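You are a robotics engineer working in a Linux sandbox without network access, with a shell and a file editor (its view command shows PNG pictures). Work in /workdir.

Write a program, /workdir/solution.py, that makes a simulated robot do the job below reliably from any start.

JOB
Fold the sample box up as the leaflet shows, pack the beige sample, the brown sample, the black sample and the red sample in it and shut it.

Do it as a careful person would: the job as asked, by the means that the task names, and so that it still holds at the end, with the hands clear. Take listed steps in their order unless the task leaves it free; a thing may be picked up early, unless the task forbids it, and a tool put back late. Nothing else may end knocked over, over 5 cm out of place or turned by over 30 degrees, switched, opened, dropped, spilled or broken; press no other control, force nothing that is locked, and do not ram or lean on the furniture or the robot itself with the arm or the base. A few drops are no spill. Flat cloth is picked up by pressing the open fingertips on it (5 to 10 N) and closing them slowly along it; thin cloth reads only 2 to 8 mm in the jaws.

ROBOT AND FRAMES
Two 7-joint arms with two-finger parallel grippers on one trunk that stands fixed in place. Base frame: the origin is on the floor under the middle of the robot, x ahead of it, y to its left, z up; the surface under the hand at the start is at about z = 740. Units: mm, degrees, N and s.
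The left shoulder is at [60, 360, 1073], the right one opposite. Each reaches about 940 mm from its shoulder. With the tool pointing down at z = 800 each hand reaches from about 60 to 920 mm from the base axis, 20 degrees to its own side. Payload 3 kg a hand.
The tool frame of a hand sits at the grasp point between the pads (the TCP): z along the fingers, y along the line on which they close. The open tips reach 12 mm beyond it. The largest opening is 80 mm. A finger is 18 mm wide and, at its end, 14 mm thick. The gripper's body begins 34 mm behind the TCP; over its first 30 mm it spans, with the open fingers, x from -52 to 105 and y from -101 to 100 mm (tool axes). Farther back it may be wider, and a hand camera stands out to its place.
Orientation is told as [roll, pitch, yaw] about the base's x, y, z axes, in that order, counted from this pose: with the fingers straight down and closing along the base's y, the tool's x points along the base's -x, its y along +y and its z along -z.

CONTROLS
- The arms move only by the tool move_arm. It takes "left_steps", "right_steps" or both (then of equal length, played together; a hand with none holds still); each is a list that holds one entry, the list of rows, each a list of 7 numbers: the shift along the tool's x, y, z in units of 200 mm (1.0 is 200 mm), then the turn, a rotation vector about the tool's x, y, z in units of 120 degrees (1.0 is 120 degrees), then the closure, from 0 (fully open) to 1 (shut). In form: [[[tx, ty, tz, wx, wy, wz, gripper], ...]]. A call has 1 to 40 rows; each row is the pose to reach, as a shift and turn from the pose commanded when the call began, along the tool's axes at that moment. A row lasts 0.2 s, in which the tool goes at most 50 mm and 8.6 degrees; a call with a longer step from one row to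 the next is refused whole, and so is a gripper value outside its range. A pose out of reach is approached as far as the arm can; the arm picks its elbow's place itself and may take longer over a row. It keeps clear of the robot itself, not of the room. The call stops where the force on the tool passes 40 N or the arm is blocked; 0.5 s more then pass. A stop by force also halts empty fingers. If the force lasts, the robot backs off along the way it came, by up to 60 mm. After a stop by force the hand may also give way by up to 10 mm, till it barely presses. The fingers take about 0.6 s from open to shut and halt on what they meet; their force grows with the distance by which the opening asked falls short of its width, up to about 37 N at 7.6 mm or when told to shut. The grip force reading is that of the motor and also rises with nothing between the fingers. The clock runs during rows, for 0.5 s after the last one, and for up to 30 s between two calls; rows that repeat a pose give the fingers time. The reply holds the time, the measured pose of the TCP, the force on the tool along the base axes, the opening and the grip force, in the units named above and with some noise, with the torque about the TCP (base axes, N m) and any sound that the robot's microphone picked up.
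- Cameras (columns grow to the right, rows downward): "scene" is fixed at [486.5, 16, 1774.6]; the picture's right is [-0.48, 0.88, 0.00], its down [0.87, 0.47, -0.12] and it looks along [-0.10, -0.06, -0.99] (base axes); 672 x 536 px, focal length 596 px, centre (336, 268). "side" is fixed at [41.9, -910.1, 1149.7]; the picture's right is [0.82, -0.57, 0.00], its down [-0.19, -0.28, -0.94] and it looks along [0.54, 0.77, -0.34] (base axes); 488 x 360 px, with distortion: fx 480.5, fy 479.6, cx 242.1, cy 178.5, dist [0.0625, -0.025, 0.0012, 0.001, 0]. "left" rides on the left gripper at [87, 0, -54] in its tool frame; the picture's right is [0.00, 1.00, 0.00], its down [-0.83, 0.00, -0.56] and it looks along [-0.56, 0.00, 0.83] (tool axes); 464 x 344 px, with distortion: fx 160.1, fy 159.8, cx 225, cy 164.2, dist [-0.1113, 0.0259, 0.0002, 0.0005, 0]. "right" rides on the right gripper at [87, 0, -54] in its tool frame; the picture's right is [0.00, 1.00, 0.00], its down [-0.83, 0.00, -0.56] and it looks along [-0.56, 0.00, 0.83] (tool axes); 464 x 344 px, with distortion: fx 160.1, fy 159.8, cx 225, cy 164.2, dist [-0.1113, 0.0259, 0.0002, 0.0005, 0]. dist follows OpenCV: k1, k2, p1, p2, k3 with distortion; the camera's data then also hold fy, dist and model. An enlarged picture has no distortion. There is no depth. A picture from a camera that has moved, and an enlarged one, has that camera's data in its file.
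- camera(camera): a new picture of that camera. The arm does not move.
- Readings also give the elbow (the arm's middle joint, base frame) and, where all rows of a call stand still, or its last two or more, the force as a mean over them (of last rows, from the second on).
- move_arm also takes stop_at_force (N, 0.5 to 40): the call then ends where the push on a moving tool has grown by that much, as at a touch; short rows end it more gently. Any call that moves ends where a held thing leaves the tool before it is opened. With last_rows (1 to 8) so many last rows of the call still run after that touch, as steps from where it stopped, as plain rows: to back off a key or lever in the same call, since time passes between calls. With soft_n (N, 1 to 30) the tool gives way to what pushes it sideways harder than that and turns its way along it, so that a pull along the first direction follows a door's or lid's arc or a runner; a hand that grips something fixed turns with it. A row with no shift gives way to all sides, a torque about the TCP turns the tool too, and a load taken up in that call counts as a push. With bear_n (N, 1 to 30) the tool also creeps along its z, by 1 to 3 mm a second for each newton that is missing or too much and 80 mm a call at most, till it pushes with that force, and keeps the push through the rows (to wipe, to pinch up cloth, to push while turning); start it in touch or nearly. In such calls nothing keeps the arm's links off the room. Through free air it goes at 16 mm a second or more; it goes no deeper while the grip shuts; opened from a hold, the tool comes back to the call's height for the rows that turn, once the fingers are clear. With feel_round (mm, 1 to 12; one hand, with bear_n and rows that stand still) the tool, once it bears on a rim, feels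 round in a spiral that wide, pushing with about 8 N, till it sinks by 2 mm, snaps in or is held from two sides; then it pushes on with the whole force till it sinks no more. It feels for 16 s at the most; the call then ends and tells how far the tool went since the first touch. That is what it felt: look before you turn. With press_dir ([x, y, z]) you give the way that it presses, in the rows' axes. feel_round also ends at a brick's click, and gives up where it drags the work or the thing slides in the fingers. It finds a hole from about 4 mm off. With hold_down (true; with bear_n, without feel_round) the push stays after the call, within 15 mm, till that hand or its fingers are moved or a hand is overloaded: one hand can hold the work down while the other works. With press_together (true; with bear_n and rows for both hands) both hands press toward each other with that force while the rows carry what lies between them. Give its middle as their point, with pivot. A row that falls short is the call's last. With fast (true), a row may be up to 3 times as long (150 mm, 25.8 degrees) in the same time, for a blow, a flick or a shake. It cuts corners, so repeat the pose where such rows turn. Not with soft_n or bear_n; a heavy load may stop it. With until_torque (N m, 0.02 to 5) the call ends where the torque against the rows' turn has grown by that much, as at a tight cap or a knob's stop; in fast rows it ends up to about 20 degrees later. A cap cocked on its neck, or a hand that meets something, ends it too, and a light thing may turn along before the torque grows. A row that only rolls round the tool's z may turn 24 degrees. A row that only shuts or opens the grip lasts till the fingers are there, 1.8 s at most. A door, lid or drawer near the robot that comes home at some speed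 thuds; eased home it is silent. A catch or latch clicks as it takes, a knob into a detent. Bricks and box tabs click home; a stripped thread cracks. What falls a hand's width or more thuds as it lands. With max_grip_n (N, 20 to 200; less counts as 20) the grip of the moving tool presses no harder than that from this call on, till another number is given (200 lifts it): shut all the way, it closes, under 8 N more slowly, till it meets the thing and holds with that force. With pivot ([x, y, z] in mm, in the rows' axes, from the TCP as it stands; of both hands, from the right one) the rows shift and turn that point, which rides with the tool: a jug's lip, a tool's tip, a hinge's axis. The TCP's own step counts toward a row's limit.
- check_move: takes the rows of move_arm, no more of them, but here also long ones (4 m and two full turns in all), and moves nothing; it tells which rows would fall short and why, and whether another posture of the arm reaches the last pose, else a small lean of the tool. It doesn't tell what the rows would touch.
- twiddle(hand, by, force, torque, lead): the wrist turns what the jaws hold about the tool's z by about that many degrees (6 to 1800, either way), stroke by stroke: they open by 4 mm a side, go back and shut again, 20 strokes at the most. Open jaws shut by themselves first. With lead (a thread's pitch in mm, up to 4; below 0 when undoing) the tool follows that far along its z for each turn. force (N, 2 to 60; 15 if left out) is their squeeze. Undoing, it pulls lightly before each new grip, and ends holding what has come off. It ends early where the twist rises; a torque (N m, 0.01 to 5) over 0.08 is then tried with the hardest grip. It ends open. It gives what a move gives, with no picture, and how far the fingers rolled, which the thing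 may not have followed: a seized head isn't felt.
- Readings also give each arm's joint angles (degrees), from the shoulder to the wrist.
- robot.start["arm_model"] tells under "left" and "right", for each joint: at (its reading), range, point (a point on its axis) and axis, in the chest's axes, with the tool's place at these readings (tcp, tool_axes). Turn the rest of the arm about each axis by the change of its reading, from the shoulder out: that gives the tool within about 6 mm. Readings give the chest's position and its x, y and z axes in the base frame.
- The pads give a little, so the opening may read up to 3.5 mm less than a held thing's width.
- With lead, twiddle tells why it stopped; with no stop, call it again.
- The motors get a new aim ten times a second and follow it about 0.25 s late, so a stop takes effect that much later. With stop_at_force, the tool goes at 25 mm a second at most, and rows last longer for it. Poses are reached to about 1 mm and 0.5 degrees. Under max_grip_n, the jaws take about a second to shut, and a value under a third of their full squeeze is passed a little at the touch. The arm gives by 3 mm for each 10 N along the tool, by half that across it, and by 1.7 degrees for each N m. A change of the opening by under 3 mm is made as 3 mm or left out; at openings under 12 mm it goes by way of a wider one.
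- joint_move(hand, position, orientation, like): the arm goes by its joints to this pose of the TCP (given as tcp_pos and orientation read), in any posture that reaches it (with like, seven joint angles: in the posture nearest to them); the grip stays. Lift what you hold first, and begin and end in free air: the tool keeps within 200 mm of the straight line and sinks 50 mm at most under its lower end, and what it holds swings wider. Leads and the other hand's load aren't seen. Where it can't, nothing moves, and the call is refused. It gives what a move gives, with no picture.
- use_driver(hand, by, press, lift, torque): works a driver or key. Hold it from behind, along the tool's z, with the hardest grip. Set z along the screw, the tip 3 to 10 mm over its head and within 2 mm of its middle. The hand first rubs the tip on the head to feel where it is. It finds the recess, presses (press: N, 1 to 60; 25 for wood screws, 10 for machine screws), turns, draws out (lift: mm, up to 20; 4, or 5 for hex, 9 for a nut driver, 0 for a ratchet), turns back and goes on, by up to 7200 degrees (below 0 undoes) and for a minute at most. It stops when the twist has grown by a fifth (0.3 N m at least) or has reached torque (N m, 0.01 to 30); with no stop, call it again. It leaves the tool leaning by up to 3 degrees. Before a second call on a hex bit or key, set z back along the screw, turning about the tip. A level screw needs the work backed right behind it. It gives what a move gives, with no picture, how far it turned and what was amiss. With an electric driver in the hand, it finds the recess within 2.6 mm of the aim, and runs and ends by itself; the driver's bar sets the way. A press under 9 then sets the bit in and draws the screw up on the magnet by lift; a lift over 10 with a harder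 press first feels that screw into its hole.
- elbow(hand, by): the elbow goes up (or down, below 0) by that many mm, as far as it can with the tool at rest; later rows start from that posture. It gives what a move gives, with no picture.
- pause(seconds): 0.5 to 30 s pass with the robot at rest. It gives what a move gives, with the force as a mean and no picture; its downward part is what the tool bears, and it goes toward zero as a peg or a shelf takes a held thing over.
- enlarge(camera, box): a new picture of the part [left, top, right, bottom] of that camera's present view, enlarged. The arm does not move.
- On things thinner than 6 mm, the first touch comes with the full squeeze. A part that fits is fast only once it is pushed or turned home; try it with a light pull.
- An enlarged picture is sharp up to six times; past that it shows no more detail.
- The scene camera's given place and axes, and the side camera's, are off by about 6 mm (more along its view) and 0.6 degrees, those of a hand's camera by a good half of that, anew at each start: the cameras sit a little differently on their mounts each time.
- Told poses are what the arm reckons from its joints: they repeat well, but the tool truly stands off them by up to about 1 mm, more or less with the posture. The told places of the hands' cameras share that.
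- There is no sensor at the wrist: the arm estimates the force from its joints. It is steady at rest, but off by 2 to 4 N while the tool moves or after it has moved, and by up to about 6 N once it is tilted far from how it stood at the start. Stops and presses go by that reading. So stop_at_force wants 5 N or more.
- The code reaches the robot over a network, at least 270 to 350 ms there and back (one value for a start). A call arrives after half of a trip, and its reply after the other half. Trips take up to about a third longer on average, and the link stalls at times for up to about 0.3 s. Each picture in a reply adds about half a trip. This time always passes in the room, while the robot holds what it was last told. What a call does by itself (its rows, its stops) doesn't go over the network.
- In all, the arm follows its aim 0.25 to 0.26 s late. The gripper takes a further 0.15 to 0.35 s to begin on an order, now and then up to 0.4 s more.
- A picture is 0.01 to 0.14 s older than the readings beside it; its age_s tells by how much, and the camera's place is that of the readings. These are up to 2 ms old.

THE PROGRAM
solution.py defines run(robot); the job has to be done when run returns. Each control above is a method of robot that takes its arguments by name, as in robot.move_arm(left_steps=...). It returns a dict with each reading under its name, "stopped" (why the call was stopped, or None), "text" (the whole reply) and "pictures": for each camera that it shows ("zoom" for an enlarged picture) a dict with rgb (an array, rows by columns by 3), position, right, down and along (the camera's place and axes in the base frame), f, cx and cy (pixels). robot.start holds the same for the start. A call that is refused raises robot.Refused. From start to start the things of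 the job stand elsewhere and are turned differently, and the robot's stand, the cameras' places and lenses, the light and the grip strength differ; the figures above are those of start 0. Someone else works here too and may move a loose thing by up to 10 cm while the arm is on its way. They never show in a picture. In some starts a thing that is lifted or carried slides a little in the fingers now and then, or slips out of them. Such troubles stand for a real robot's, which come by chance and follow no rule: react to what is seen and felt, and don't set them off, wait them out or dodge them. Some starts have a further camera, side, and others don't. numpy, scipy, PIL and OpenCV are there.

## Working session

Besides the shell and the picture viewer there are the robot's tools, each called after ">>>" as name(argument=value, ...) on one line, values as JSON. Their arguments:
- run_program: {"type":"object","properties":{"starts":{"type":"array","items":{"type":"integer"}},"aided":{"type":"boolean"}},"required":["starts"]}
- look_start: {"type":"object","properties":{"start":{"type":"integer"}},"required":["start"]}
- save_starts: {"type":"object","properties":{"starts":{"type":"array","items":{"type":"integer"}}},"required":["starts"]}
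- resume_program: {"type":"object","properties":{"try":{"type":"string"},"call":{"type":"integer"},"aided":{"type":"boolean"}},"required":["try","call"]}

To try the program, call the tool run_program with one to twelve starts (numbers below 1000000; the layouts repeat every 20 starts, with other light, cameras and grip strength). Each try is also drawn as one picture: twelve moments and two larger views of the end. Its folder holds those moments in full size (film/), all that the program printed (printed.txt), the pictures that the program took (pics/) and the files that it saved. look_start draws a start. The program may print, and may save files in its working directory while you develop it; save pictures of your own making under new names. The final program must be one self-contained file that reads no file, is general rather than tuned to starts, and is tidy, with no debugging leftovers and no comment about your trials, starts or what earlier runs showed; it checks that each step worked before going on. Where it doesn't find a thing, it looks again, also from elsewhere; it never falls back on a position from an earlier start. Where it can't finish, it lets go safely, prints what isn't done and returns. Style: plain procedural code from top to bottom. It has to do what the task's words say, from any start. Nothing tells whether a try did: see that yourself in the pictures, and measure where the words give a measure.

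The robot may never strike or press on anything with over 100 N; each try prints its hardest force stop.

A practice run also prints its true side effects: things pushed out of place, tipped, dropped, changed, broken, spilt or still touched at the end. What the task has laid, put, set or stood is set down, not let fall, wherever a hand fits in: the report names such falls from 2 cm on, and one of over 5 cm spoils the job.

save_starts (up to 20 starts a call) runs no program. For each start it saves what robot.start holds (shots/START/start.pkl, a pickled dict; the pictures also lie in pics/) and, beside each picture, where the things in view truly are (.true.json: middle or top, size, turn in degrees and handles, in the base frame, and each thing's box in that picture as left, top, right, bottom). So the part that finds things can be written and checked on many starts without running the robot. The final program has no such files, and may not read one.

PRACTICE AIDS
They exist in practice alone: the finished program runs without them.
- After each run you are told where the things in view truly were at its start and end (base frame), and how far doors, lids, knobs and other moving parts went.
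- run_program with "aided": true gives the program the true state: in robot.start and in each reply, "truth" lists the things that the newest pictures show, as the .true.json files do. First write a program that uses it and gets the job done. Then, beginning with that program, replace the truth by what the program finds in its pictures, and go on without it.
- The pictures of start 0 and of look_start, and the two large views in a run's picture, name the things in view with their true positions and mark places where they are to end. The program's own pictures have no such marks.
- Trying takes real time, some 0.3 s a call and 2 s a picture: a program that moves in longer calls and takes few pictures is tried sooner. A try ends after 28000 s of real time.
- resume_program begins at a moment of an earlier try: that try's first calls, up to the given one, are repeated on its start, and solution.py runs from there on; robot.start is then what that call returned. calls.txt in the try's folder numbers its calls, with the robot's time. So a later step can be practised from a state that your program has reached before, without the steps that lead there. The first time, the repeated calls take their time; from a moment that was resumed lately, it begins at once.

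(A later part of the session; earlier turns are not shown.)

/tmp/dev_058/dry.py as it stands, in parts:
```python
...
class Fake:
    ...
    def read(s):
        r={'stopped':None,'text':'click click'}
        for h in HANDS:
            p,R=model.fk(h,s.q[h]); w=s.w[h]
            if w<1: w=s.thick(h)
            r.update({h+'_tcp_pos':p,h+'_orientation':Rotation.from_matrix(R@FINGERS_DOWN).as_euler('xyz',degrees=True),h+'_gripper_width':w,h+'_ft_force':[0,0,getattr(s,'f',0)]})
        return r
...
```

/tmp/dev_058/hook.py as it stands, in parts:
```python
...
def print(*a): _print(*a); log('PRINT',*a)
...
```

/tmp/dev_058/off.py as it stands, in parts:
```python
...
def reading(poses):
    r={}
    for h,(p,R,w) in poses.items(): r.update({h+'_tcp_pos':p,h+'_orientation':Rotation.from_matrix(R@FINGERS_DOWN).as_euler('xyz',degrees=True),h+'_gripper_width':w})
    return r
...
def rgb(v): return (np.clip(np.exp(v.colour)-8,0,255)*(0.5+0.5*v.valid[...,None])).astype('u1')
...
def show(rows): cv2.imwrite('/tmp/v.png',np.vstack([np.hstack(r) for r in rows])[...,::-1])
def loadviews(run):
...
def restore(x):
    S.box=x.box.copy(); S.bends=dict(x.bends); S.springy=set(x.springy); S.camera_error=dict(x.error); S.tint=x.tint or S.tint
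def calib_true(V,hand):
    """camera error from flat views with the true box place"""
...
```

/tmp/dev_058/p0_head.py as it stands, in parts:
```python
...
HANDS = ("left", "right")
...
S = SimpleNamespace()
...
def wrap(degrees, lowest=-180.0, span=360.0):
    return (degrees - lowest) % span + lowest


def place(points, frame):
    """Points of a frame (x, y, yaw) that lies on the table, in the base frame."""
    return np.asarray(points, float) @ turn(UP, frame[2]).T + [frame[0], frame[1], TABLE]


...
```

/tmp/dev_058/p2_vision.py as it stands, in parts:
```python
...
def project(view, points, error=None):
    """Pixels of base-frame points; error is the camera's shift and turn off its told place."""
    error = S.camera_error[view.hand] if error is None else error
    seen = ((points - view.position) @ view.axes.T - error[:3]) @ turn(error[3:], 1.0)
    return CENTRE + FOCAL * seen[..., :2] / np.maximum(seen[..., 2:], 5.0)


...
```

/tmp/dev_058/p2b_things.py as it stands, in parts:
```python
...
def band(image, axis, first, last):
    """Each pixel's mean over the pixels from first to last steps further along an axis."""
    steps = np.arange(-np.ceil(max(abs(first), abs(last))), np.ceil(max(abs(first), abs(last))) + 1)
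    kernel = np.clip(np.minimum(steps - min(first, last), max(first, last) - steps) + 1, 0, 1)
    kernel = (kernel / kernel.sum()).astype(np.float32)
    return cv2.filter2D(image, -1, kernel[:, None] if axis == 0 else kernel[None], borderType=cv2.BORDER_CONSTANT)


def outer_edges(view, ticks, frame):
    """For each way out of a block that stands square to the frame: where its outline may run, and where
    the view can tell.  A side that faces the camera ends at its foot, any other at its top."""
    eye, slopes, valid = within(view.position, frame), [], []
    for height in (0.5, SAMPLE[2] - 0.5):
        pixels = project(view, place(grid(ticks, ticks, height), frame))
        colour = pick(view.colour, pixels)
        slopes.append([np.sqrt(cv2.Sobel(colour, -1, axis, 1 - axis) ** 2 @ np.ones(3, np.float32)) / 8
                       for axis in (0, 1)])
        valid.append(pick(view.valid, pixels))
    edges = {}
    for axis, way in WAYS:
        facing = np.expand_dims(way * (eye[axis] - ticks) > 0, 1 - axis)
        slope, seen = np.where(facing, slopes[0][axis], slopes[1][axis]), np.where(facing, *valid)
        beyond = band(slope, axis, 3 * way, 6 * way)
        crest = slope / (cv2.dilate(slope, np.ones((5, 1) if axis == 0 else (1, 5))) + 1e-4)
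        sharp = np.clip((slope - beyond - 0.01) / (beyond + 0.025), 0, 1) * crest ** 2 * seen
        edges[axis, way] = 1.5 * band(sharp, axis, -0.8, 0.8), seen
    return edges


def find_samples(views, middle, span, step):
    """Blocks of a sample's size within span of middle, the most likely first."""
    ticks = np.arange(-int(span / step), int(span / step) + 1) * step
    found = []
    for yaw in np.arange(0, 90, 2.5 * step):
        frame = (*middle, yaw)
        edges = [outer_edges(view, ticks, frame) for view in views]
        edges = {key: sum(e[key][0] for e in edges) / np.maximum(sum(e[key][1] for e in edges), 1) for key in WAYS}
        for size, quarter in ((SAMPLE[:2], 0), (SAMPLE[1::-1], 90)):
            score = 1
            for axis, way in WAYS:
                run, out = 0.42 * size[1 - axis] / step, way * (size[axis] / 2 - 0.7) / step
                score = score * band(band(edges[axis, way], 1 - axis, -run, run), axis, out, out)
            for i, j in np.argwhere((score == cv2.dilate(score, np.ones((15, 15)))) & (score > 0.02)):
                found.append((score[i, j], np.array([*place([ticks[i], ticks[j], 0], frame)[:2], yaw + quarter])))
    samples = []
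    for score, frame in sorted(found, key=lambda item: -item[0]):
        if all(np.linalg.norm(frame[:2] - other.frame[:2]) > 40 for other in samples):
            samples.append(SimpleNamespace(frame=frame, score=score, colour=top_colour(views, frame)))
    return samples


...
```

```bash
cd /workdir; grep "^work" runs/058_start*/log.txt | cut -c1-200; grep LOC runs/058_start21/log.txt | cut -c1-110 | head -50; cat > /tmp/v3.py <<'E'
exec(open('/workdir/dev/off.py').read())
V=loadviews('058_start21')
X=[x for x in V if x.hand=='left']
print([(x.n,x.by) for x in X[:14]])
sel=[x for x in X if x.n in (21,30,85,535)]
rows=[]
for x in sel:
    restore(x); im=cv2.resize(rgb(x.view),None,fx=1.6,fy=1.6)
    for t in x.things:
        if t['name']=='sample':
            fr=(*t['centre'][:2],t['yaw'])
            for z in (0,18):
                p=project(x.view,place([(a*33,b*22.5,z) for a,b in ((1,1),(1,-1),(-1,-1),(-1,1))],fr))*1.6
                cv2.polylines(im,[p.astype('i4')],True,(0,255,0),1)
    rows.append(im)
    print(x.n,x.picture.get('age_s'),x.picture['f'],x.picture['cx'],x.picture['cy'],x.picture.get('dist'),x.error['left'])
show([rows[:2],rows[2:]])
E
python3 /tmp/v3.py
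```

```text
runs/058_start20/log.txt:work [425. -20. 0.] cam [-1.26 1.39 4.73 0.14 0.13 0.34] [-1.52 -0.28 -2.84 -0.27 -0.05 -0.15]
runs/058_start21/log.txt:work [400. -16. 0.] cam [-2.37 6.88 0.04 0.39 0.73 0.25] [0.59 -0.12 3.85 -0.13 -0.06 0.36]
runs/058_start22/log.txt:work [560. -20. 0.] cam [-1.05 1.75 3.88 -0.26 0.45 -0.23] [-1.23 -0.59 0.49 -0.02 0.7 0.08]
runs/058_start24/log.txt:work [520. -20. 0.] cam [0.21 -3.11 -3.99 -0. -0.17 0.83] [1.75 -1.68 -4.09 -0.63 -0.68 0.41]
runs/058_start26/log.txt:work [500. -20. 0.] cam [-1.4 1.67 -5.33 -0.18 0.06 -0.1 ] [3.38 -1.78 -2.11 -0.03 0.08 -0.03]
runs/058_start27/log.txt:work [440. -20. 0.] cam [2.68 -1.8 -0.8 -0.37 -0.1 0.22] [1.81 -1.23 1.51 -0.12 0.25 0.51]
runs/058_start28/log.txt:work [455. -20. 0.] cam [-0.86 2.05 -8.11 -0.21 0.27 0.03] [0.24 0.98 1.41 -0.68 0. -0.17]
runs/058_start29/log.txt:work [440. -20. 0.] cam [-4.71 2.23 -3.93 -0.23 0.54 -0.33] [-1.09 -1.13 -0.49 0.06 0.48 -0.42]
runs/058_start33/log.txt:work [440. -20. 0.] cam [5.09 -0.61 4.78 -0.27 -0.15 -0.08] [-0.85 2.14 -1.16 0.19 -0.34 0.06]
runs/058_start35/log.txt:work [600. -20. 0.] cam [0.04 1.7 -4.4 -0.03 -0.29 0.43] [0.98 -2.2 2.54 -0.13 -0.04 0.23]
runs/058_start38/log.txt:work [550. -20. 0.] cam [-1.16 2.01 0.16 0.17 0.62 -0.29] [4.3 0.38 8.14 0.15 -0.15 -0.68]
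runs/058_start39/log.txt:work [645. -20. 0.] cam [3.71 -0.23 -1.52 -0.09 0.55 -0.31] [-2.92 -1.33 -3.03 -0.31 0.82 -0.35]
[247] LOC r [358.1 -286.3 2.6] err [-0.2 -1.6 -0.1] hits 240 0.98
[252] LOC r [366.8 -244.6 2.7] err [1. -1.8 -0.4] hits 258 0.92
[257] LOC r [370.8 -223.6 2.8] err [1.4 -1.4 -0.5] hits 282 1.00
[262] LOC r [376. -187.9 3.1] err [1.1 -1.8 -0.4] hits 284 1.00
[267] LOC r [380.8 -164.7 3.1] err [1.7 -1.4 -0.5] hits 281 1.00
[272] LOC r [395. -73.9 2.6] err [1.2 -1.4 -0.3] hits 285 1.00
[277] LOC r [396.2 -69.8 2.6] err [1.2 -1.3 -0.4] hits 283 1.00
[282] LOC r [398.8 -49.4 1.7] err [1.1 -1.2 -0.3] hits 285 1.00
[292] LOC r [400.3 -32.6 1.1] err [1.2 -1.3 -0.2] hits 277 1.00
[297] LOC r [400.4 -21.8 0.6] err [1.2 -1.4 -0.3] hits 285 1.00
[302] LOC l [397.3 -17.5 1.1] err [-2. 2.9 0.1] hits 112 0.51 hits 112 0.51
[308] LOC r [401. -21.7 0.6] err [1.7 -1.3 -0.4] hits 222 1.00
[320] LOC r [398.7 -22.1 -0.3] err [2.1 -1.6 -0.6] hits 170 1.00
[321] LOC r [398.7 -22.1 -0.3] err [2.1 -1.5 -0.6] hits 169 1.00
[333] LOC r [403.4 -21.9 1.5] err [1.2 -1.5 -0.3] hits 119 1.00
[334] LOC r [403.6 -21.8 1.4] err [1.3 -1.4 -0.3] hits 119 1.00
[343] LOC r [403.5 -21.9 1.4] err [1.7 -1.5 -0.4] hits 130 1.00
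[344] LOC r [403.4 -21.9 1.4] err [1.7 -1.5 -0.4] hits 130 1.00
[353] LOC r [403.1 -22. 1.4] err [1.4 -1.4 -0.3] hits 140 1.00
[359] LOC r [403. -21.7 1.4] err [1.3 -1.4 -0.2] hits 165 1.00
[365] LOC l [404.1 -18.7 1.6] err [2.4 1. -0.2] hits 47 0.80 hits 48 0.79
[373] LOC l [403.8 -18.6 1.6] err [2.1 1.1 -0.2] hits 54 0.81
[374] LOC l [403.7 -18.6 1.6] err [2. 1.1 -0.2] hits 55 0.82
[383] LOC l [398.2 -18.8 1.7] err [-3.5 0.9 -0.1] hits 56 0.70 hits 56 0.70
[384] LOC l [398.4 -18.7 1.7] err [-3.3 1. -0.1] hits 56 0.70 hits 56 0.70
[422] LOC r [403. -21.4 1.2] err [1.4 -0.9 -0.4] hits 130 0.98
[429] LOC l [399.8 -23.2 1.2] err [-2.1 -2.6 -0.5] hits 67 0.58 hits 67 0.58
[441] LOC l [400. -26.4 3.6] err [-2.3 -5.7 2. ] hits 65 0.81
[446] LOC l [400.1 -21.8 1.5] err [-1.7 0.4 0.1] hits 115 0.81
[452] LOC r [404.6 -23.5 1. ] err [2.5 -1. -0.4] hits 84 1.00
[466] LOC r [404.4 -23.7 0.1] err [1.2 -0.5 -0.3] hits 43 1.00
[467] LOC r [404.9 -23.7 -0. ] err [1.6 -0.5 -0.4] hits 43 1.00
[479] LOC r [404.9 -23.7 -0. ] err [2.1 -1.3 -0.6] hits 0 0.00
[485] LOC r [404.6 -20.4 0.1] err [1.8 -0. -0.4] hits 84 0.86
[498] LOC l [401.1 -20.7 0.1] err [-0.6 0.2 0.2] hits 133 0.99
[535] LOC l [412.7 -16.1 -0.9] err [10.9 4.7 -0.9] hits 56 0.52 hits 56 0.52
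[577] LOC l [412.7 -16.1 -0.9] err [11.1 3.3 -0.6] hits 50 0.47 hits 44 0.70
[625] LOC l [401.4 -14.5 -0.3] err [-0.2 4.9 0. ] hits 69 0.77 hits 37 0.35
[677] LOC l [401.7 -13.4 -0.4] err [0.1 5. -0.1] hits 66 0.76 hits 66 0.76
[719] LOC l [401.9 -12.1 -0.1] err [0.1 4.7 -0.1] hits 79 0.91
[726] LOC l [401.4 -17.2 0. ] err [-0.4 -0.3 0.1] hits 141 0.99
[747] LOC l [401.5 -11.7 -0.6] err [-0.5 -3.7 -0.6] hits 91 0.99
[(2, 'attempt'), (5, 'attempt'), (9, 'attempt'), (13, 'attempt'), (21, 'park'), (25, 'take'), (28, 'take'), (30, 'park'), (34, 'take'), (37, 'take'), (39, 'park'), (43, 'take'), (46, 'take'), (48, 'park')]
21 0.023 160.1 225.0 164.2 [-0.11  0.03  0.    0.    0.  ] [-2.37  6.88  0.04  0.39  0.73  0.25]
30 0.041 160.1 225.0 164.2 [-0.11  0.03  0.    0.    0.  ] [-2.37  6.88  0.04  0.39  0.73  0.25]
85 0.028 160.1 225.0 164.2 [-0.11  0.03  0.    0.    0.  ] [-2.37  6.88  0.04  0.39  0.73  0.25]
535 0.038 160.1 225.0 164.2 [-0.11  0.03  0.    0.    0.  ] [-2.37  6.88  0.04  0.39  0.73  0.25]
```

View /tmp/v.png

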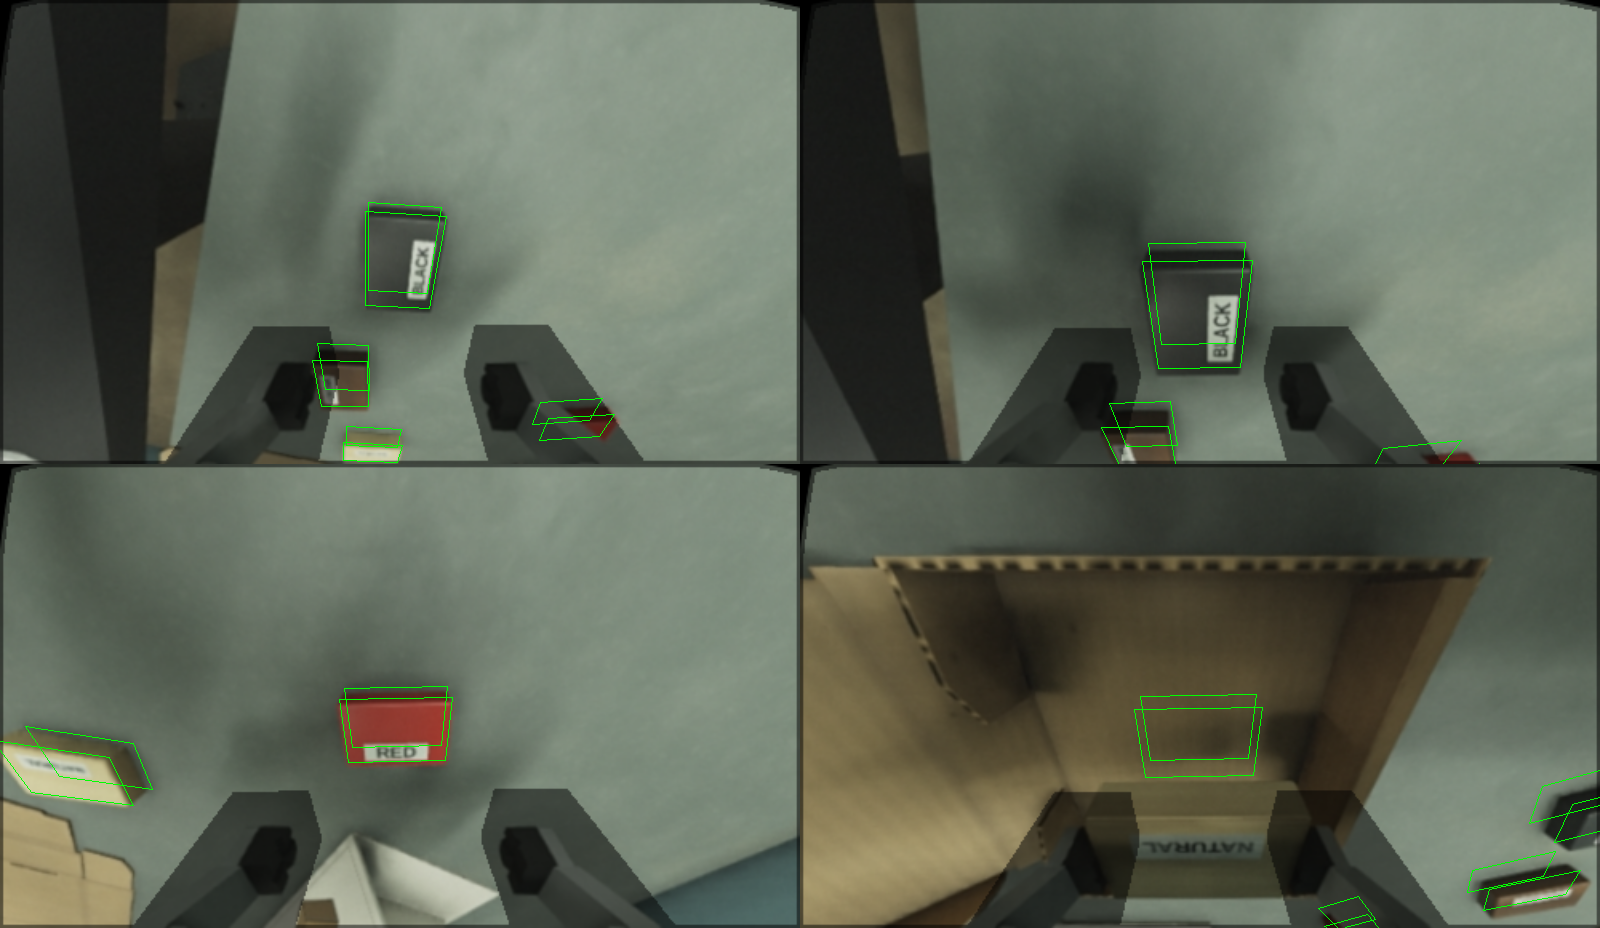

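```bash
cd /workdir; cat > /tmp/c1.py <<'E'
exec(open('/workdir/dev/off.py').read())
import sys
run=sys.argv[1]
V=loadviews(run)
S.to_edge=pickle.load(open(f'/workdir/runs/{run}/state1.pkl','rb'))['to_edge']
est=V[-1].error
o=run
for h in HANDS:
    e,n,m,b=calib_true(V,h)
    o+=f'\n  {h[0]} true {e} n{n} {m:.2f}  d {est[h]-e}'
print(o)
E
export OMP_NUM_THREADS=1; nproc; ls -d runs/058_* runs/057_* | xargs -n1 basename | xargs -P 4 -n1 python3 /tmp/c1.py
```

```text
1
057_start0
  l true [ 0.06  1.79  3.71 -0.2   0.07  0.11] n1240 0.30  d [-2.94  1.62 -2.92  0.18  0.54 -0.07]
  r true [ 2.92  2.94 15.17 -0.19 -0.07 -0.46] n2163 0.29  d [-0.71 -0.81 -0.49 -0.18 -0.03 -0.09]
057_start10
  l true [ 3.21  1.35  0.22 -0.16 -0.09 -0.2 ] n1232 0.21  d [-1.67 -0.08 -1.66  0.07  0.3  -0.13]
  r true [ 0.12 -0.75  0.57 -0.15  0.08 -0.3 ] n2208 0.20  d [-0.58 -0.22 -0.49 -0.09  0.16 -0.15]
057_start12
  l true [-1.25 -4.06  1.64 -0.09  0.19 -0.13] n1403 0.22  d [ 0.37  1.57 -1.34  0.18 -0.2   0.41]
  r true [ 1.75  0.11  0.55 -0.12 -0.15  0.11] n2312 0.32  d [-0.43 -1.71 -1.45  0.12 -0.18  0.36]
057_start11
  l true [ 2.84 -1.63  0.58  0.19  0.08  0.29] n1407 0.21  d [-0.84  1.51  0.    0.11 -0.02  0.19]
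  r true [-0.54  2.96 -4.23 -0.21  0.14  0.07] n1976 0.45  d [ 0.32 -1.31 -0.47 -0.16 -0.17  0.23]
057_start14
  l true [-2.02 -1.52  0.45 -0.06  0.08  0.16] n1404 0.30  d [ 0.39  0.28 -0.24  0.05 -0.12  0.02]
  r true [-1.08  2.09  7.33 -0.27 -0.31 -0.06] n2375 0.29  d [ 0.54 -1.   -0.7  -0.08  0.04  0.13]
057_start16
  l true [ 0.94 -2.36  0.55  0.1  -0.66 -0.2 ] n2091 0.31  d [ 0.3   0.77  0.19 -0.02 -0.04  0.12]
  r true [ 3.29  2.64 -6.83  0.    0.08  0.29] n3074 0.21  d [ 0.33 -1.84 -1.04 -0.26 -0.18  0.27]
057_start17
  l true [ 0.94 -0.72  3.94  0.09  0.03 -0.03] n1091 0.20  d [-0.36  0.99 -0.88  0.1   0.06  0.05]
  r true [-2.35 -0.04  2.63 -0.06  0.3  -0.01] n3147 0.20  d [-0.78 -0.42 -0.93 -0.08  0.02  0.04]
057_start3
  l true [-1.15 -0.62 -2.42  0.08  0.14  0.31] n1321 0.21  d [-1.33  2.58 -0.84  0.17  0.07  0.18]
  r true [ 0.01  3.66 -1.48  0.05  0.24 -0.06] n2523 0.30  d [-0.9  -1.58 -1.26 -0.16 -0.15  0.09]
057_start5
  l true [ 1.7  -0.19 -5.57 -0.29 -0.01 -0.06] n1424 0.20  d [-2.35  2.19 -1.51  0.16  0.23  0.32]
  r true [ 5.56  3.58 -1.99  0.06 -0.    0.04] n2852 0.30  d [ 0.5  -2.44 -1.1  -0.27 -0.42  0.18]
058_start20
  l true [-0.2  -0.84  6.66 -0.08 -0.08  0.12] n1220 0.30  d [-1.06  2.23 -1.93  0.21  0.21  0.22]
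  r true [-1.68  2.42 -1.88  0.11  0.3  -0.3 ] n2268 0.44  d [ 0.15 -2.71 -0.96 -0.38 -0.35  0.15]
057_start8
  l true [-1.33 -3.89 -0.28 -0.    0.32 -0.2 ] n1282 0.21  d [-1.67  3.78 -2.34  0.33  0.24  0.08]
  r true [ 1.3  -0.44  8.1   0.15  0.32  0.16] n2805 0.30  d [-0.62 -2.14 -1.13 -0.44 -0.17 -0.12]
058_start22
  l true [ 0.92  1.3   6.08 -0.34  0.01 -0.24] n1233 0.21  d [-1.98  0.45 -2.19  0.08  0.45  0.01]
  r true [ 0.2  -1.5   0.55 -0.12  0.45  0.11] n2062 0.29  d [-1.43  0.91 -0.07  0.1   0.25 -0.03]
058_start24
  l true [-0.45 -5.2  -4.18 -0.13  0.14  0.5 ] n1778 0.43  d [ 0.66  2.08  0.2   0.13 -0.31  0.33]
  r true [ 0.68  0.64 -2.86 -0.43 -0.4   0.04] n2424 0.30  d [ 1.07 -2.32 -1.23 -0.2  -0.28  0.37]
058_start26
  l true [ 0.53  0.73 -3.65 -0.32 -0.26 -0.19] n1538 0.28  d [-1.93  0.93 -1.68  0.14  0.31  0.09]
  r true [ 3.29 -1.24 -1.45  0.03  0.16  0.05] n3009 0.29  d [ 0.09 -0.54 -0.67 -0.05 -0.08 -0.07]
058_start29
  l true [-3.02  2.1  -2.75 -0.28  0.24 -0.13] n1370 0.21  d [-1.69  0.13 -1.18  0.05  0.3  -0.2 ]
  r true [-0.04 -0.91  0.41  0.19  0.35 -0.16] n2822 0.31  d [-1.05 -0.22 -0.9  -0.12  0.13 -0.26]
058_start21
  l true [ 0.09  4.22  4.88  0.25  0.3  -0.01] n5271 0.21  d [-2.46  2.67 -4.84  0.15  0.43  0.26]
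  r true [ 1.08  0.12  3.86 -0.07  0.15  0.07] n3748 0.30  d [-0.48 -0.25 -0.01 -0.06 -0.21  0.29]
058_start27
  l true [ 2.35 -1.27 -0.66 -0.36  0.08  0.  ] n1297 0.20  d [ 0.33 -0.52 -0.14 -0.01 -0.18  0.22]
  r true [ 1.34  0.08  2.63 -0.24  0.03  0.11] n2287 0.30  d [ 0.46 -1.32 -1.13  0.12  0.22  0.4 ]
058_start28
  l true [ 0.7   0.63 -5.65 -0.39 -0.07  0.14] n1391 0.21  d [-1.56  1.42 -2.46  0.18  0.34 -0.11]
  r true [ 1.31  1.45  1.93 -0.61 -0.14  0.01] n2572 0.20  d [-1.07 -0.48 -0.52 -0.07  0.14 -0.18]
058_start33
  l true [ 3.83 -0.17  4.66 -0.33  0.1  -0.17] n1755 0.30  d [ 1.26 -0.45  0.13  0.06 -0.24  0.08]
  r true [-1.71  3.02 -0.5   0.19 -0.38 -0.14] n2401 0.43  d [ 0.86 -0.88 -0.66  0.    0.03  0.2 ]
058_start35
  l true [-0.03  1.03 -3.57 -0.05 -0.28  0.23] n1463 0.20  d [ 0.07  0.67 -0.83  0.02 -0.01  0.2 ]
  r true [ 1.45 -1.68  3.04 -0.1   0.04  0.12] n3088 0.21  d [-0.47 -0.52 -0.5  -0.02 -0.08  0.11]
058_start38
  l true [ 0.46  0.53  1.07  0.04  0.44 -0.28] n1390 0.20  d [-1.62  1.48 -0.9   0.13  0.18 -0.01]
  r true [ 2.67  1.72  8.66  0.56  0.34 -0.26] n2037 0.45  d [ 1.63 -1.35 -0.52 -0.41 -0.49 -0.41]
058_start39
  l true [ 5.23  0.36 -0.28 -0.12  0.23  0.05] n1048 0.28  d [-1.52 -0.6  -1.24  0.03  0.32 -0.37]
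  r true [-0.93 -1.67 -2.32 -0.34  0.36 -0.09] n2090 0.30  d [-1.98  0.34 -0.7   0.04  0.46 -0.27]
```

```bash
cd /workdir; cat > /tmp/s1.py <<'E'
exec(open('/workdir/dev/off.py').read())
import sys
src=open('/workdir/dev/p2b_things.py').read()
old="1.5 * band(sharp, axis, -0.8, 0.8), seen"
variants={'old':old,
 'dil3':"1.5 * band(cv2.dilate(sharp, np.ones((3, 1) if axis == 0 else (1, 3))), axis, -0.8, 0.8) / 1.5, seen",
 'w15':"1.5 * band(sharp, axis, -1.5, 1.5)*1.4, seen",
 'dil3w':"band(cv2.dilate(sharp, np.ones((3, 1) if axis == 0 else (1, 3))), axis, -1.5, 1.5)*1.15, seen"}
F={}
for k,v in variants.items():
    g=dict(globals()); exec(src.replace(old,v),g); F[k]=g['find_samples']
for run,mx in (('058_start21',8),('058_start20',4),('057_start8',4),('058_start28',4),('058_start22',4)):
    V=loadviews(run); X=[x for x in V if x.hand=='left' and x.by in('park','pack')]
    X=X[::max(1,len(X)//mx)][:mx]
    for x in X:
        restore(x); p=np.array(x.reading['left_tcp_pos']); T=[t for t in x.things if t['name']=='sample']
        t=min(T,key=lambda t:np.linalg.norm(t['centre'][:2]-p[:2])); o=f'{run} {x.n} z{p[2]-752:.0f}'
        for k,f in F.items():
            r=f([x.view],p[:2],110,1); m=[s for s in r if np.linalg.norm(s.frame[:2]-t['centre'][:2])<15]
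            fa=[s.score for s in r if min(np.linalg.norm(s.frame[:2]-u['centre'][:2]) for u in T)>15]
            o+=f' | {k} '+(f"{m[0].score:.2f} e{np.linalg.norm(m[0].frame[:2]-t['centre'][:2]):.1f},{wrap(m[0].frame[2]-t['yaw'],-90,180):.0f}" if m else '--')+f' fa{max(fa,default=0):.2f}'
        print(o,flush=True)
E
time python3 /tmp/s1.py
```

```text
058_start21 21 z90 | old 0.10 e3.4,2 fa0.00 | dil3 0.27 e2.4,2 fa0.00 | w15 0.32 e3.4,2 fa0.00 | dil3w 0.39 e2.4,2 fa0.00
058_start21 85 z90 | old 0.14 e1.3,-1 fa0.00 | dil3 0.33 e2.3,-1 fa0.00 | w15 0.57 e2.3,-1 fa0.00 | dil3w 0.47 e2.3,-1 fa0.00
058_start21 125 z90 | old 0.10 e6.1,0 fa0.00 | dil3 0.36 e6.2,0 fa0.00 | w15 0.44 e5.2,0 fa0.00 | dil3w 0.50 e5.2,0 fa0.00
058_start21 189 z90 | old 0.05 e2.2,2 fa0.00 | dil3 0.18 e2.3,-0 fa0.00 | w15 0.25 e2.3,-0 fa0.00 | dil3w 0.25 e2.2,2 fa0.00
058_start21 502 z90 | old 0.06 e2.5,-1 fa0.00 | dil3 0.21 e2.5,-1 fa0.00 | w15 0.31 e2.5,-1 fa0.00 | dil3w 0.29 e2.5,-1 fa0.00
058_start21 544 z90 | old 0.03 e10.7,-1 fa0.00 | dil3 0.14 e4.0,-1 fa0.00 | w15 0.17 e4.0,-1 fa0.00 | dil3w 0.20 e4.0,-1 fa0.00
058_start21 592 z90 | old 0.04 e4.1,-4 fa0.00 | dil3 0.17 e4.2,-1 fa0.00 | w15 0.21 e4.2,-1 fa0.00 | dil3w 0.24 e4.2,-1 fa0.00
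058_start21 644 z90 | old 0.04 e2.1,-6 fa0.00 | dil3 0.21 e2.8,-1 fa0.00 | w15 0.27 e2.8,-1 fa0.00 | dil3w 0.33 e2.8,-1 fa0.00
058_start20 21 z90 | old 0.20 e1.3,-0 fa0.00 | dil3 0.41 e1.3,-0 fa0.00 | w15 0.39 e1.6,-0 fa0.00 | dil3w 0.47 e1.6,-0 fa0.00
058_start20 39 z40 | old 0.28 e1.4,0 fa0.00 | dil3 0.54 e1.4,0 fa0.00 | w15 0.74 e1.4,0 fa0.00 | dil3w 0.65 e1.4,0 fa0.00
058_start20 282 z90 | old 0.51 e1.0,1 fa0.00 | dil3 0.60 e1.0,-2 fa0.00 | w15 0.98 e1.0,1 fa0.03 | dil3w 0.67 e1.0,1 fa0.02
058_start20 300 z40 | old 0.49 e3.1,-0 fa0.00 | dil3 0.64 e3.1,-0 fa0.05 | w15 0.76 e3.1,-0 fa0.05 | dil3w 0.67 e3.1,-0 fa0.08
057_start8 21 z90 | old 0.59 e2.2,-2 fa0.02 | dil3 0.67 e2.5,-2 fa0.03 | w15 1.12 e2.5,-2 fa0.06 | dil3w 0.86 e2.5,-2 fa0.05
057_start8 48 z90 | old 0.69 e2.6,-1 fa0.00 | dil3 0.66 e2.6,-1 fa0.00 | w15 1.58 e2.6,-1 fa0.00 | dil3w 0.84 e2.6,-1 fa0.00
057_start8 325 z90 | old 0.55 e1.9,-0 fa0.07 | dil3 0.49 e1.9,-0 fa0.08 | w15 0.95 e1.9,-0 fa0.18 | dil3w 0.55 e1.9,-0 fa0.10
057_start8 357 z90 | old 0.68 e2.0,-0 fa0.00 | dil3 0.73 e2.0,-0 fa0.00 | w15 1.05 e2.0,-0 fa0.00 | dil3w 0.81 e2.0,-0 fa0.00
058_start28 21 z90 | old 0.42 e0.6,-2 fa0.00 | dil3 0.62 e0.6,-2 fa0.02 | w15 0.67 e0.6,-2 fa0.04 | dil3w 0.70 e0.6,-2 fa0.03
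058_start28 48 z90 | old 0.55 e1.0,-1 fa0.00 | dil3 0.66 e1.0,-1 fa0.00 | w15 1.16 e0.8,2 fa0.00 | dil3w 0.79 e1.0,-1 fa0.00
058_start28 309 z90 | old 0.54 e1.7,-0 fa0.08 | dil3 0.66 e1.7,-0 fa0.07 | w15 0.84 e1.7,-0 fa0.18 | dil3w 0.70 e1.7,-0 fa0.09
058_start28 341 z90 | old 0.40 e2.5,-2 fa0.00 | dil3 0.66 e2.5,-2 fa0.00 | w15 0.70 e2.5,-2 fa0.00 | dil3w 0.72 e2.5,-2 fa0.00
058_start22 21 z90 | old 0.33 e1.5,0 fa0.00 | dil3 0.32 e1.0,0 fa0.00 | w15 0.52 e1.5,0 fa0.00 | dil3w 0.37 e1.0,0 fa0.00
058_start22 62 z89 | old 1.12 e2.2,1 fa0.00 | dil3 0.78 e2.1,1 fa0.00 | w15 1.96 e2.1,1 fa0.00 | dil3w 1.04 e2.1,1 fa0.00
058_start22 312 z38 | old 0.24 e2.7,0 fa0.00 | dil3 0.29 e2.6,0 fa0.00 | w15 0.40 e2.7,-2 fa0.00 | dil3w 0.33 e2.6,0 fa0.00
058_start22 359 z89 | old 0.72 e0.3,0 fa0.00 | dil3 0.75 e0.3,0 fa0.00 | w15 1.10 e0.3,0 fa0.03 | dil3w 0.80 e0.3,0 fa0.02
real	0m37.460s
user	0m37.721s
sys	0m0.598s
```

```bash
cd /workdir; cat > /tmp/l1.py <<'E'
import pickle,sys,numpy as np
last=None
with open(f'/workdir/runs/{sys.argv[1]}/views.pkl','rb') as f:
    while True:
        try: x=pickle.load(f)
        except EOFError: break
        for t in x['things']:
            if 'leaflet' in t['name']:
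                c=np.r_[t['centre'],t.get('yaw',0)]
                if last is None or np.abs(c-last).max()>0.8: print(x['n'],'prev seen',globals().get('pn'),c.round(1)); last=c
                pn=x['n']
E
python3 /tmp/l1.py 058_start21; python3 /tmp/l1.py 058_start20; python3 /tmp/l1.py 057_start0
```

```text
2 prev seen None [ 734. -181.  873.  -90.]
502 prev seen 6 [ 735. -212.  873.  -90.]
2 prev seen None [ 727. -374.  873.  -98.]
282 prev seen 3 [ 732. -375.  873.  -99.]
2 prev seen None [ 727. -374.  873.  -98.]
283 prev seen 3 [ 729. -374.  873.  -98.]
```

```bash
cd /workdir; grep -E "put_aside|PRINT" runs/058_start21/log.txt | cut -c1-200 | head -40; cat dev/swings.py; sed -n '/slide_blank/p' runs/058_start21/log.txt | cut -c1-230 | head -50
```

```text
[77] put_aside:863 169.0 L[115.7 561.1 28.8] F[-1 -1 0] w44.3 | 
[78] put_aside:864 171.4 L[115.4 560.5 3.9] F[1 0 2] w44.3 | | 6 (left hand): touch
[79] put_aside:865 172.8 L[115.4 560.5 3.9] F[1 1 2] w65.3 | 
[80] put_aside:867 174.1 L[115.4 560.6 60. ] F[0 0 0] w65.3 | 
[117] put_aside:863 244.9 L[299.8 432.6 28.4] F[-1 0 1] w65.3 | 
[118] put_aside:864 247.3 L[299.5 432.3 3.9] F[1 0 4] w65.3 | | 6 (left hand): touch
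[119] put_aside:865 248.7 L[299.5 432.3 3.9] F[1 0 4] w79.9 | 
[120] put_aside:867 250.0 L[299.4 433. 59.7] F[0 1 0] w79.9 | 
[181] put_aside:863 391.0 L[225.3 566.7 28.9] F[-1 0 0] w44.5 | 
[182] put_aside:864 393.4 L[225.4 566.9 4.1] F[1 0 2] w44.3 | | 6 (left hand): touch
[183] put_aside:865 394.8 L[225.4 567. 4.1] F[1 0 2] w65.3 | 
[184] put_aside:867 396.2 L[224.8 566.4 60.4] F[0 1 0] w65.3 | 
[239] put_aside:863 523.3 L[410.3 438.7 29.7] F[-2 0 -1] w65.3 | 
[240] put_aside:864 525.6 L[411.1 438.8 3.8] F[-1 1 3] w65.3 | 
[241] put_aside:865 526.8 L[410.7 438.8 3.4] F[-1 1 2] w79.9 | 
[242] put_aside:867 528.0 L[410.2 439.2 60.6] F[0 0 0] w79.9 | 
PRINT slide the blank to its place: the blank does not follow the fingers
[579] put_aside:863 1230.5 L[142.3 318.5 73.6] F[-1 -1 0] w65.3 | box[-10.7 -2.9 0.9] 
[580] put_aside:864 1234.6 L[142.5 317. 3.9] F[-1 1 1] w65.3 | box[-10.7 -2.9 0.9] | 15 (left hand): touch
[581] put_aside:865 1235.9 L[142.5 317.1 3.9] F[-1 2 1] w79.9 | box[-10.7 -2.9 0.9] 
[582] put_aside:867 1237.3 L[142.1 317.5 59.9] F[0 2 -1] w79.9 | box[-10.7 -2.9 0.9] 
PRINT pack the brown sample: the box was not seen clearly
PRINT The box is folded, packed and shut.
# clearance of joint moves to the leaflet, the table and the box, from the logged joints
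import sys,re,glob,json,pickle; sys.path.insert(0,'/workdir/dev')
import model
exec(open('/workdir/dev/off.py').read())
from multiprocessing import Pool
def one(d):
    s=int(d.split('start')[-1]); L=[]
    with open(d+'/views.pkl','rb') as f:
        while not L: L=[t for t in pickle.load(f)['things'] if t['name']=='leaflet']
    L=L[0]; u,v=np.meshgrid(np.linspace(-210,210,43),np.linspace(0,1,32)); leaf=place(np.c_[-96+165*v.ravel(),u.ravel(),265*v.ravel()],(*L['centre'][:2],L['yaw']+90))
    from scipy.spatial import cKDTree; K=cKDTree(leaf)
    J={int(l.split()[0]):np.array(l.split()[1:],float) for l in open(d+'/joints.txt')}; ns=sorted(J); out=[]; A={}; box=None
    for l in open(d+'/log.txt'):
        m=re.match(r'\[(\d+)\] LOC . \[([-\d. ]+)\]',l)
        if m: box=np.array(m.group(2).split(),float)
        m=re.match(r'\[(\d+)\] (\w+:\d+) (joint )?[\d.]+ ([LR])',l)
        if m and int(m.group(1))>1:
            n=int(m.group(1)); a,b=J[ns[ns.index(n)-1]],J[n]; h='left' if m.group(4)=='L' else 'right'; o=6 if h=='left' else 22
            dl=db=dt=1e9
            if box is not None:
                B={'side+':A.get('sF',0),'side-':A.get('sN',0),'front wall':A.get('fw',0),'wall top':A.get('top',0),'inner wall':A.get('in',0),'back wall':A.get('bw',0),'lid':A.get('lid',0),'flap':A.get('flap',0),'wing+':A.get('wF',0),'wing-':A.get('wN',0),'front ear+':A.get('efF',0),'front ear-':A.get('efN',0),'back ear+':A.get('ebF',0),'back ear-':A.get('ebN',0)}
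                fr=panel_frames(box,B); KB=cKDTree(np.vstack([RIMS[k][0]@fr[k][0].T+fr[k][1] for k in PANELS]))
            for t in (np.linspace(0,1,13) if m.group(3) else [1]):
                q=a[o:o+7]+(b[o:o+7]-a[o:o+7])*t; p,R=model.fk(h,q); P=model.handpts(40)@R.T+p; Sp=model.spheres(h,q)
                dl=min(dl,K.query(P)[0].min(),(K.query(Sp[:,:3])[0]-Sp[:,3]).min())
                if m.group(3):
                    dt=min(dt,P[:,2].min()-740)
                    if box is not None: db=min(db,KB.query(P)[0].min())
            out.append((m.group(2)+(' J' if m.group(3) else ''),s,dl,db,dt))
        for k,v in re.findall(r'(\w+)=(-?\d+)',l): A[k]=int(v)
    return out
R=sum(Pool(8).map(one,sorted(glob.glob(f'/workdir/runs/{sys.argv[1]}*'))),[])
for k in dict.fromkeys(r[0] for r in R):
    X=[r for r in R if r[0]==k]; o=[]
    for i,n,lim in ((2,'leaflet',25),(3,'box',35),(4,'table',50)):
        w=min(X,key=lambda r:r[i])
        if w[i]<lim: o.append(f'{n} {w[i]:.0f} (start {w[1]}; {len({r[1] for r in X if r[i]<lim})} starts)')
    if o: print(k,*o)
[243] slide_blank:894 529.3 L[409.9 438.8 110.6] F[0 1 -1] w79.9 R[116.8 -119.3 199.8] F[0 0 0] w0.0 | 
[244] slide_blank:896 joint 530.9 R[0. -220.1 109.6] F[1 0 1] w0.0 q[-121 47 87 150 -49 64 8] | 
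[245] slide_blank:896 joint 534.9 L[-0.1 39.8 110. ] F[1 0 1] w79.9 q[7 64 64 98 -46 52 82] | 
[246] slide_blank:896 536.7 L[0.1 39.8 110. ] F[1 0 1] w0.0 | 
[248] slide_blank:903 539.0 L[0.3 40.2 14. ] F[0 -1 1] w0.0 R[0. -219.5 14.8] F[1 0 0] w0.0 | box[0.2 1.6 0.1] 
[249] slide_blank:904 540.4 L[0.5 40.3 6.5] F[0 2 9] w0.0 R[-0.2 -219.6 6.4] F[-1 0 9] w0.0 | box[0.2 1.6 0.1] 
[250] slide_blank:907 542.6 L[9.1 90.7 7.5] F[0 4 6] w0.0 R[10.5 -163.8 8.8] F[0 0 0] w0.0 | box[7.9 43.2 0.4] | 7 (right hand): passed its limit at 40 N 
[251] slide_blank:910 544.2 L[-1.5 37.9 108.7] F[0 -1 0] w0.0 R[1.8 -218.1 109.7] F[1 0 0] w0.0 | box[-0.7 -10.5 1. ] 
[253] slide_blank:903 546.5 L[-0.2 39.3 14.1] F[-1 1 2] w0.0 R[-0.8 -219.6 14.2] F[1 0 0] w0.0 | box[-1.1 1.8 0.4] 
[254] slide_blank:904 548.0 L[0.3 39.8 6.6] F[-2 2 9] w0.0 R[0.3 -220. 6.8] F[-3 -1 10] w0.0 | box[-1.1 1.8 0.4] 
[255] slide_blank:907 549.7 L[5. 64.9 7.3] F[0 0 4] w0.0 R[5.4 -189.6 8.4] F[1 -1 0] w0.0 | box[2.6 22.4 0.5] | 5 (right hand): passed its limit at 40 N 
[256] slide_blank:910 551.3 L[-1.3 34.8 109.5] F[0 0 0] w0.0 R[0.6 -221.7 110.8] F[1 0 0] w0.0 | box[-1.9 -8.8 0.9] 
[258] slide_blank:903 553.6 L[-0.1 39.7 13.8] F[0 -1 1] w0.0 R[0.3 -219.3 14.1] F[1 0 0] w0.0 | 
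[259] slide_blank:904 555.0 L[0.4 39.6 6.8] F[0 -1 9] w0.0 R[0.5 -219.1 6.3] F[-3 0 12] w0.0 | 
[260] slide_blank:907 557.0 L[8.6 78.2 7.4] F[1 2 6] w0.0 R[8. -175.7 8.3] F[1 -1 2] w0.0 | box[4.1 37.3 0.7] | 6 (right hand): passed its limit at 40 N 
[261] slide_blank:910 558.6 L[-1.3 37.2 108.8] F[1 0 1] w0.0 R[2.3 -217.4 110. ] F[0 0 -1] w0.0 | box[-1.8 -4. 1.3] 
[263] slide_blank:903 560.9 L[0.8 40.6 14.2] F[-2 -1 1] w0.0 R[-1.3 -219.6 14.2] F[2 -1 0] w0.0 | box[-1.2 1.8 0.4] 
[264] slide_blank:904 562.3 L[0.3 40. 6.3] F[-2 2 9] w0.0 R[-0.3 -219.7 6.4] F[-1 0 8] w0.0 | box[-1. 1.8 0.4] 
[265] slide_blank:907 564.1 L[5.9 66. 7.3] F[-1 1 5] w0.0 R[4.9 -188.8 8.9] F[1 -1 0] w0.0 | box[3.8 24.2 0.4] | 5 (right hand): passed its limit at 40 N 
[266] slide_blank:910 565.9 L[-1.1 37.7 109.2] F[-1 -1 1] w0.0 R[0.5 -219. 110.2] F[1 0 0] w0.0 | box[-1.1 -5.8 1.1] 
[268] slide_blank:903 568.0 L[0.4 39.8 14.3] F[-1 0 1] w0.0 R[-0.3 -220. 14.3] F[1 0 -1] w0.0 | box[-1.6 1.4 0.5] 
[269] slide_blank:904 569.8 L[0.4 39.5 6.3] F[-1 2 10] w0.0 R[-0.1 -220.4 6.6] F[-2 -1 11] w0.0 | box[-1.6 1.4 0.5] 
[270] slide_blank:907 573.2 L[22.4 147.6 7.4] F[-1 0 5] w0.0 R[13.2 -106.1 8.4] F[2 0 0] w0.2 | box[13. 92.2 -0.2] | 13 (left hand): passed its limit at 40 N 
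[271] slide_blank:910 575.0 L[0. 40.3 109.2] F[-1 0 0] w0.0 R[1.7 -214.8 110.1] F[1 0 -1] w0.0 | box[-1.1 -16.9 2.1] 
[273] slide_blank:903 577.2 L[0.4 39.4 13.9] F[-2 0 2] w0.0 R[0.1 -219.9 14.5] F[1 -1 -1] w0.0 | 
[274] slide_blank:904 578.6 L[0.9 39.9 6.6] F[-3 1 10] w0.0 R[-0.1 -219.7 6.6] F[-1 -1 10] w0.0 | 
[275] slide_blank:907 579.9 L[2.5 45.1 7.4] F[0 -1 6] w0.0 R[1.5 -214.2 7.8] F[0 -1 3] w0.2 | box[0.1 5.5 0.5] | 3 (right hand): passed its limit at 40 N 
[276] slide_blank:910 581.7 L[0.5 37.7 109.9] F[0 0 -1] w0.0 R[1.1 -223.4 109. ] F[1 0 -2] w0.0 | box[-0.7 -2.8 0.8] 
[278] slide_blank:903 583.9 L[0.3 39.5 13.6] F[0 0 2] w0.0 R[-0.9 -219.7 14. ] F[0 0 0] w0.0 | 
[279] slide_blank:904 585.3 L[0.6 39.8 6.5] F[-2 2 12] w0.2 R[0.1 -220.1 6.6] F[-2 -1 10] w0.0 | 
[280] slide_blank:907 587.4 L[5.6 68. 7.5] F[0 0 4] w0.0 R[-1.2 -186.9 8.8] F[1 0 -2] w0.0 | box[1.5 21.4 -0.5] | 6 (right hand): passed its limit at 40 N 
[281] slide_blank:910 589.0 L[-0.1 38.5 108.9] F[0 0 0] w0.0 R[0.4 -217.9 110.3] F[1 0 -1] w0.0 | box[-0.8 -9.2 0.9] 
[283] slide_blank:903 591.2 L[0.4 40.1 14.3] F[0 0 2] w0.0 R[1. -220.3 14.2] F[1 0 0] w0.0 | 
[284] slide_blank:904 592.7 L[0.3 39.6 6.4] F[-2 3 11] w0.0 R[0.9 -220.1 6.5] F[-2 -1 11] w0.0 | 
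[285] slide_blank:907 594.5 L[3. 60.6 7.4] F[1 2 5] w0.0 R[-0.6 -197.4 7.9] F[1 1 1] w0.0 | box[0.4 18. -0.3] | 6 (right hand): passed its limit at 40 N 
[286] slide_blank:910 596.2 L[0.6 40.3 109.2] F[-1 1 0] w0.0 R[1.3 -217.5 110.1] F[1 -1 -1] w0.0 | box[-0.4 -2. 0.7] 
[289] slide_blank:894 601.7 L[71.3 296.4 130.6] F[-1 -1 1] w0.0 R[62.9 -389.2 130.6] F[0 0 0] w0.0 | box[-0.5 -2. 0.7] 
[290] slide_blank:896 joint 603.4 R[-0.3 -220. 109.9] F[2 -1 -1] w0.0 q[-84 54 85 151 -52 56 47] | box[-0.5 -2. 0.7] 
[291] slide_blank:896 joint 605.7 L[-0.2 39.5 110. ] F[0 0 2] w0.0 q[-39 57 76 134 -52 49 72] | box[-0.3 -1.9 0.7] 
[293] slide_blank:903 608.0 L[-0.3 39.8 14.3] F[0 0 2] w0.0 R[-0. -219.8 14. ] F[0 0 0] w0.0 | 
[294] slide_blank:904 609.4 L[-0.5 39.9 6.4] F[-2 4 11] w0.2 R[0.2 -219.6 6.7] F[-2 -2 9] w0.0 | 
[295] slide_blank:907 611.1 L[0.8 53.3 5.9] F[0 -5 15] w0.0 R[-1.8 -205.7 7. ] F[1 -7 7] w0.5 | box[-1. 11.2 -0.1] 
[296] slide_blank:910 612.7 L[-0.1 44.4 104.3] F[-1 0 -1] w0.0 R[-0.4 -215.1 108.3] F[1 -1 -2] w0.0 | 
```

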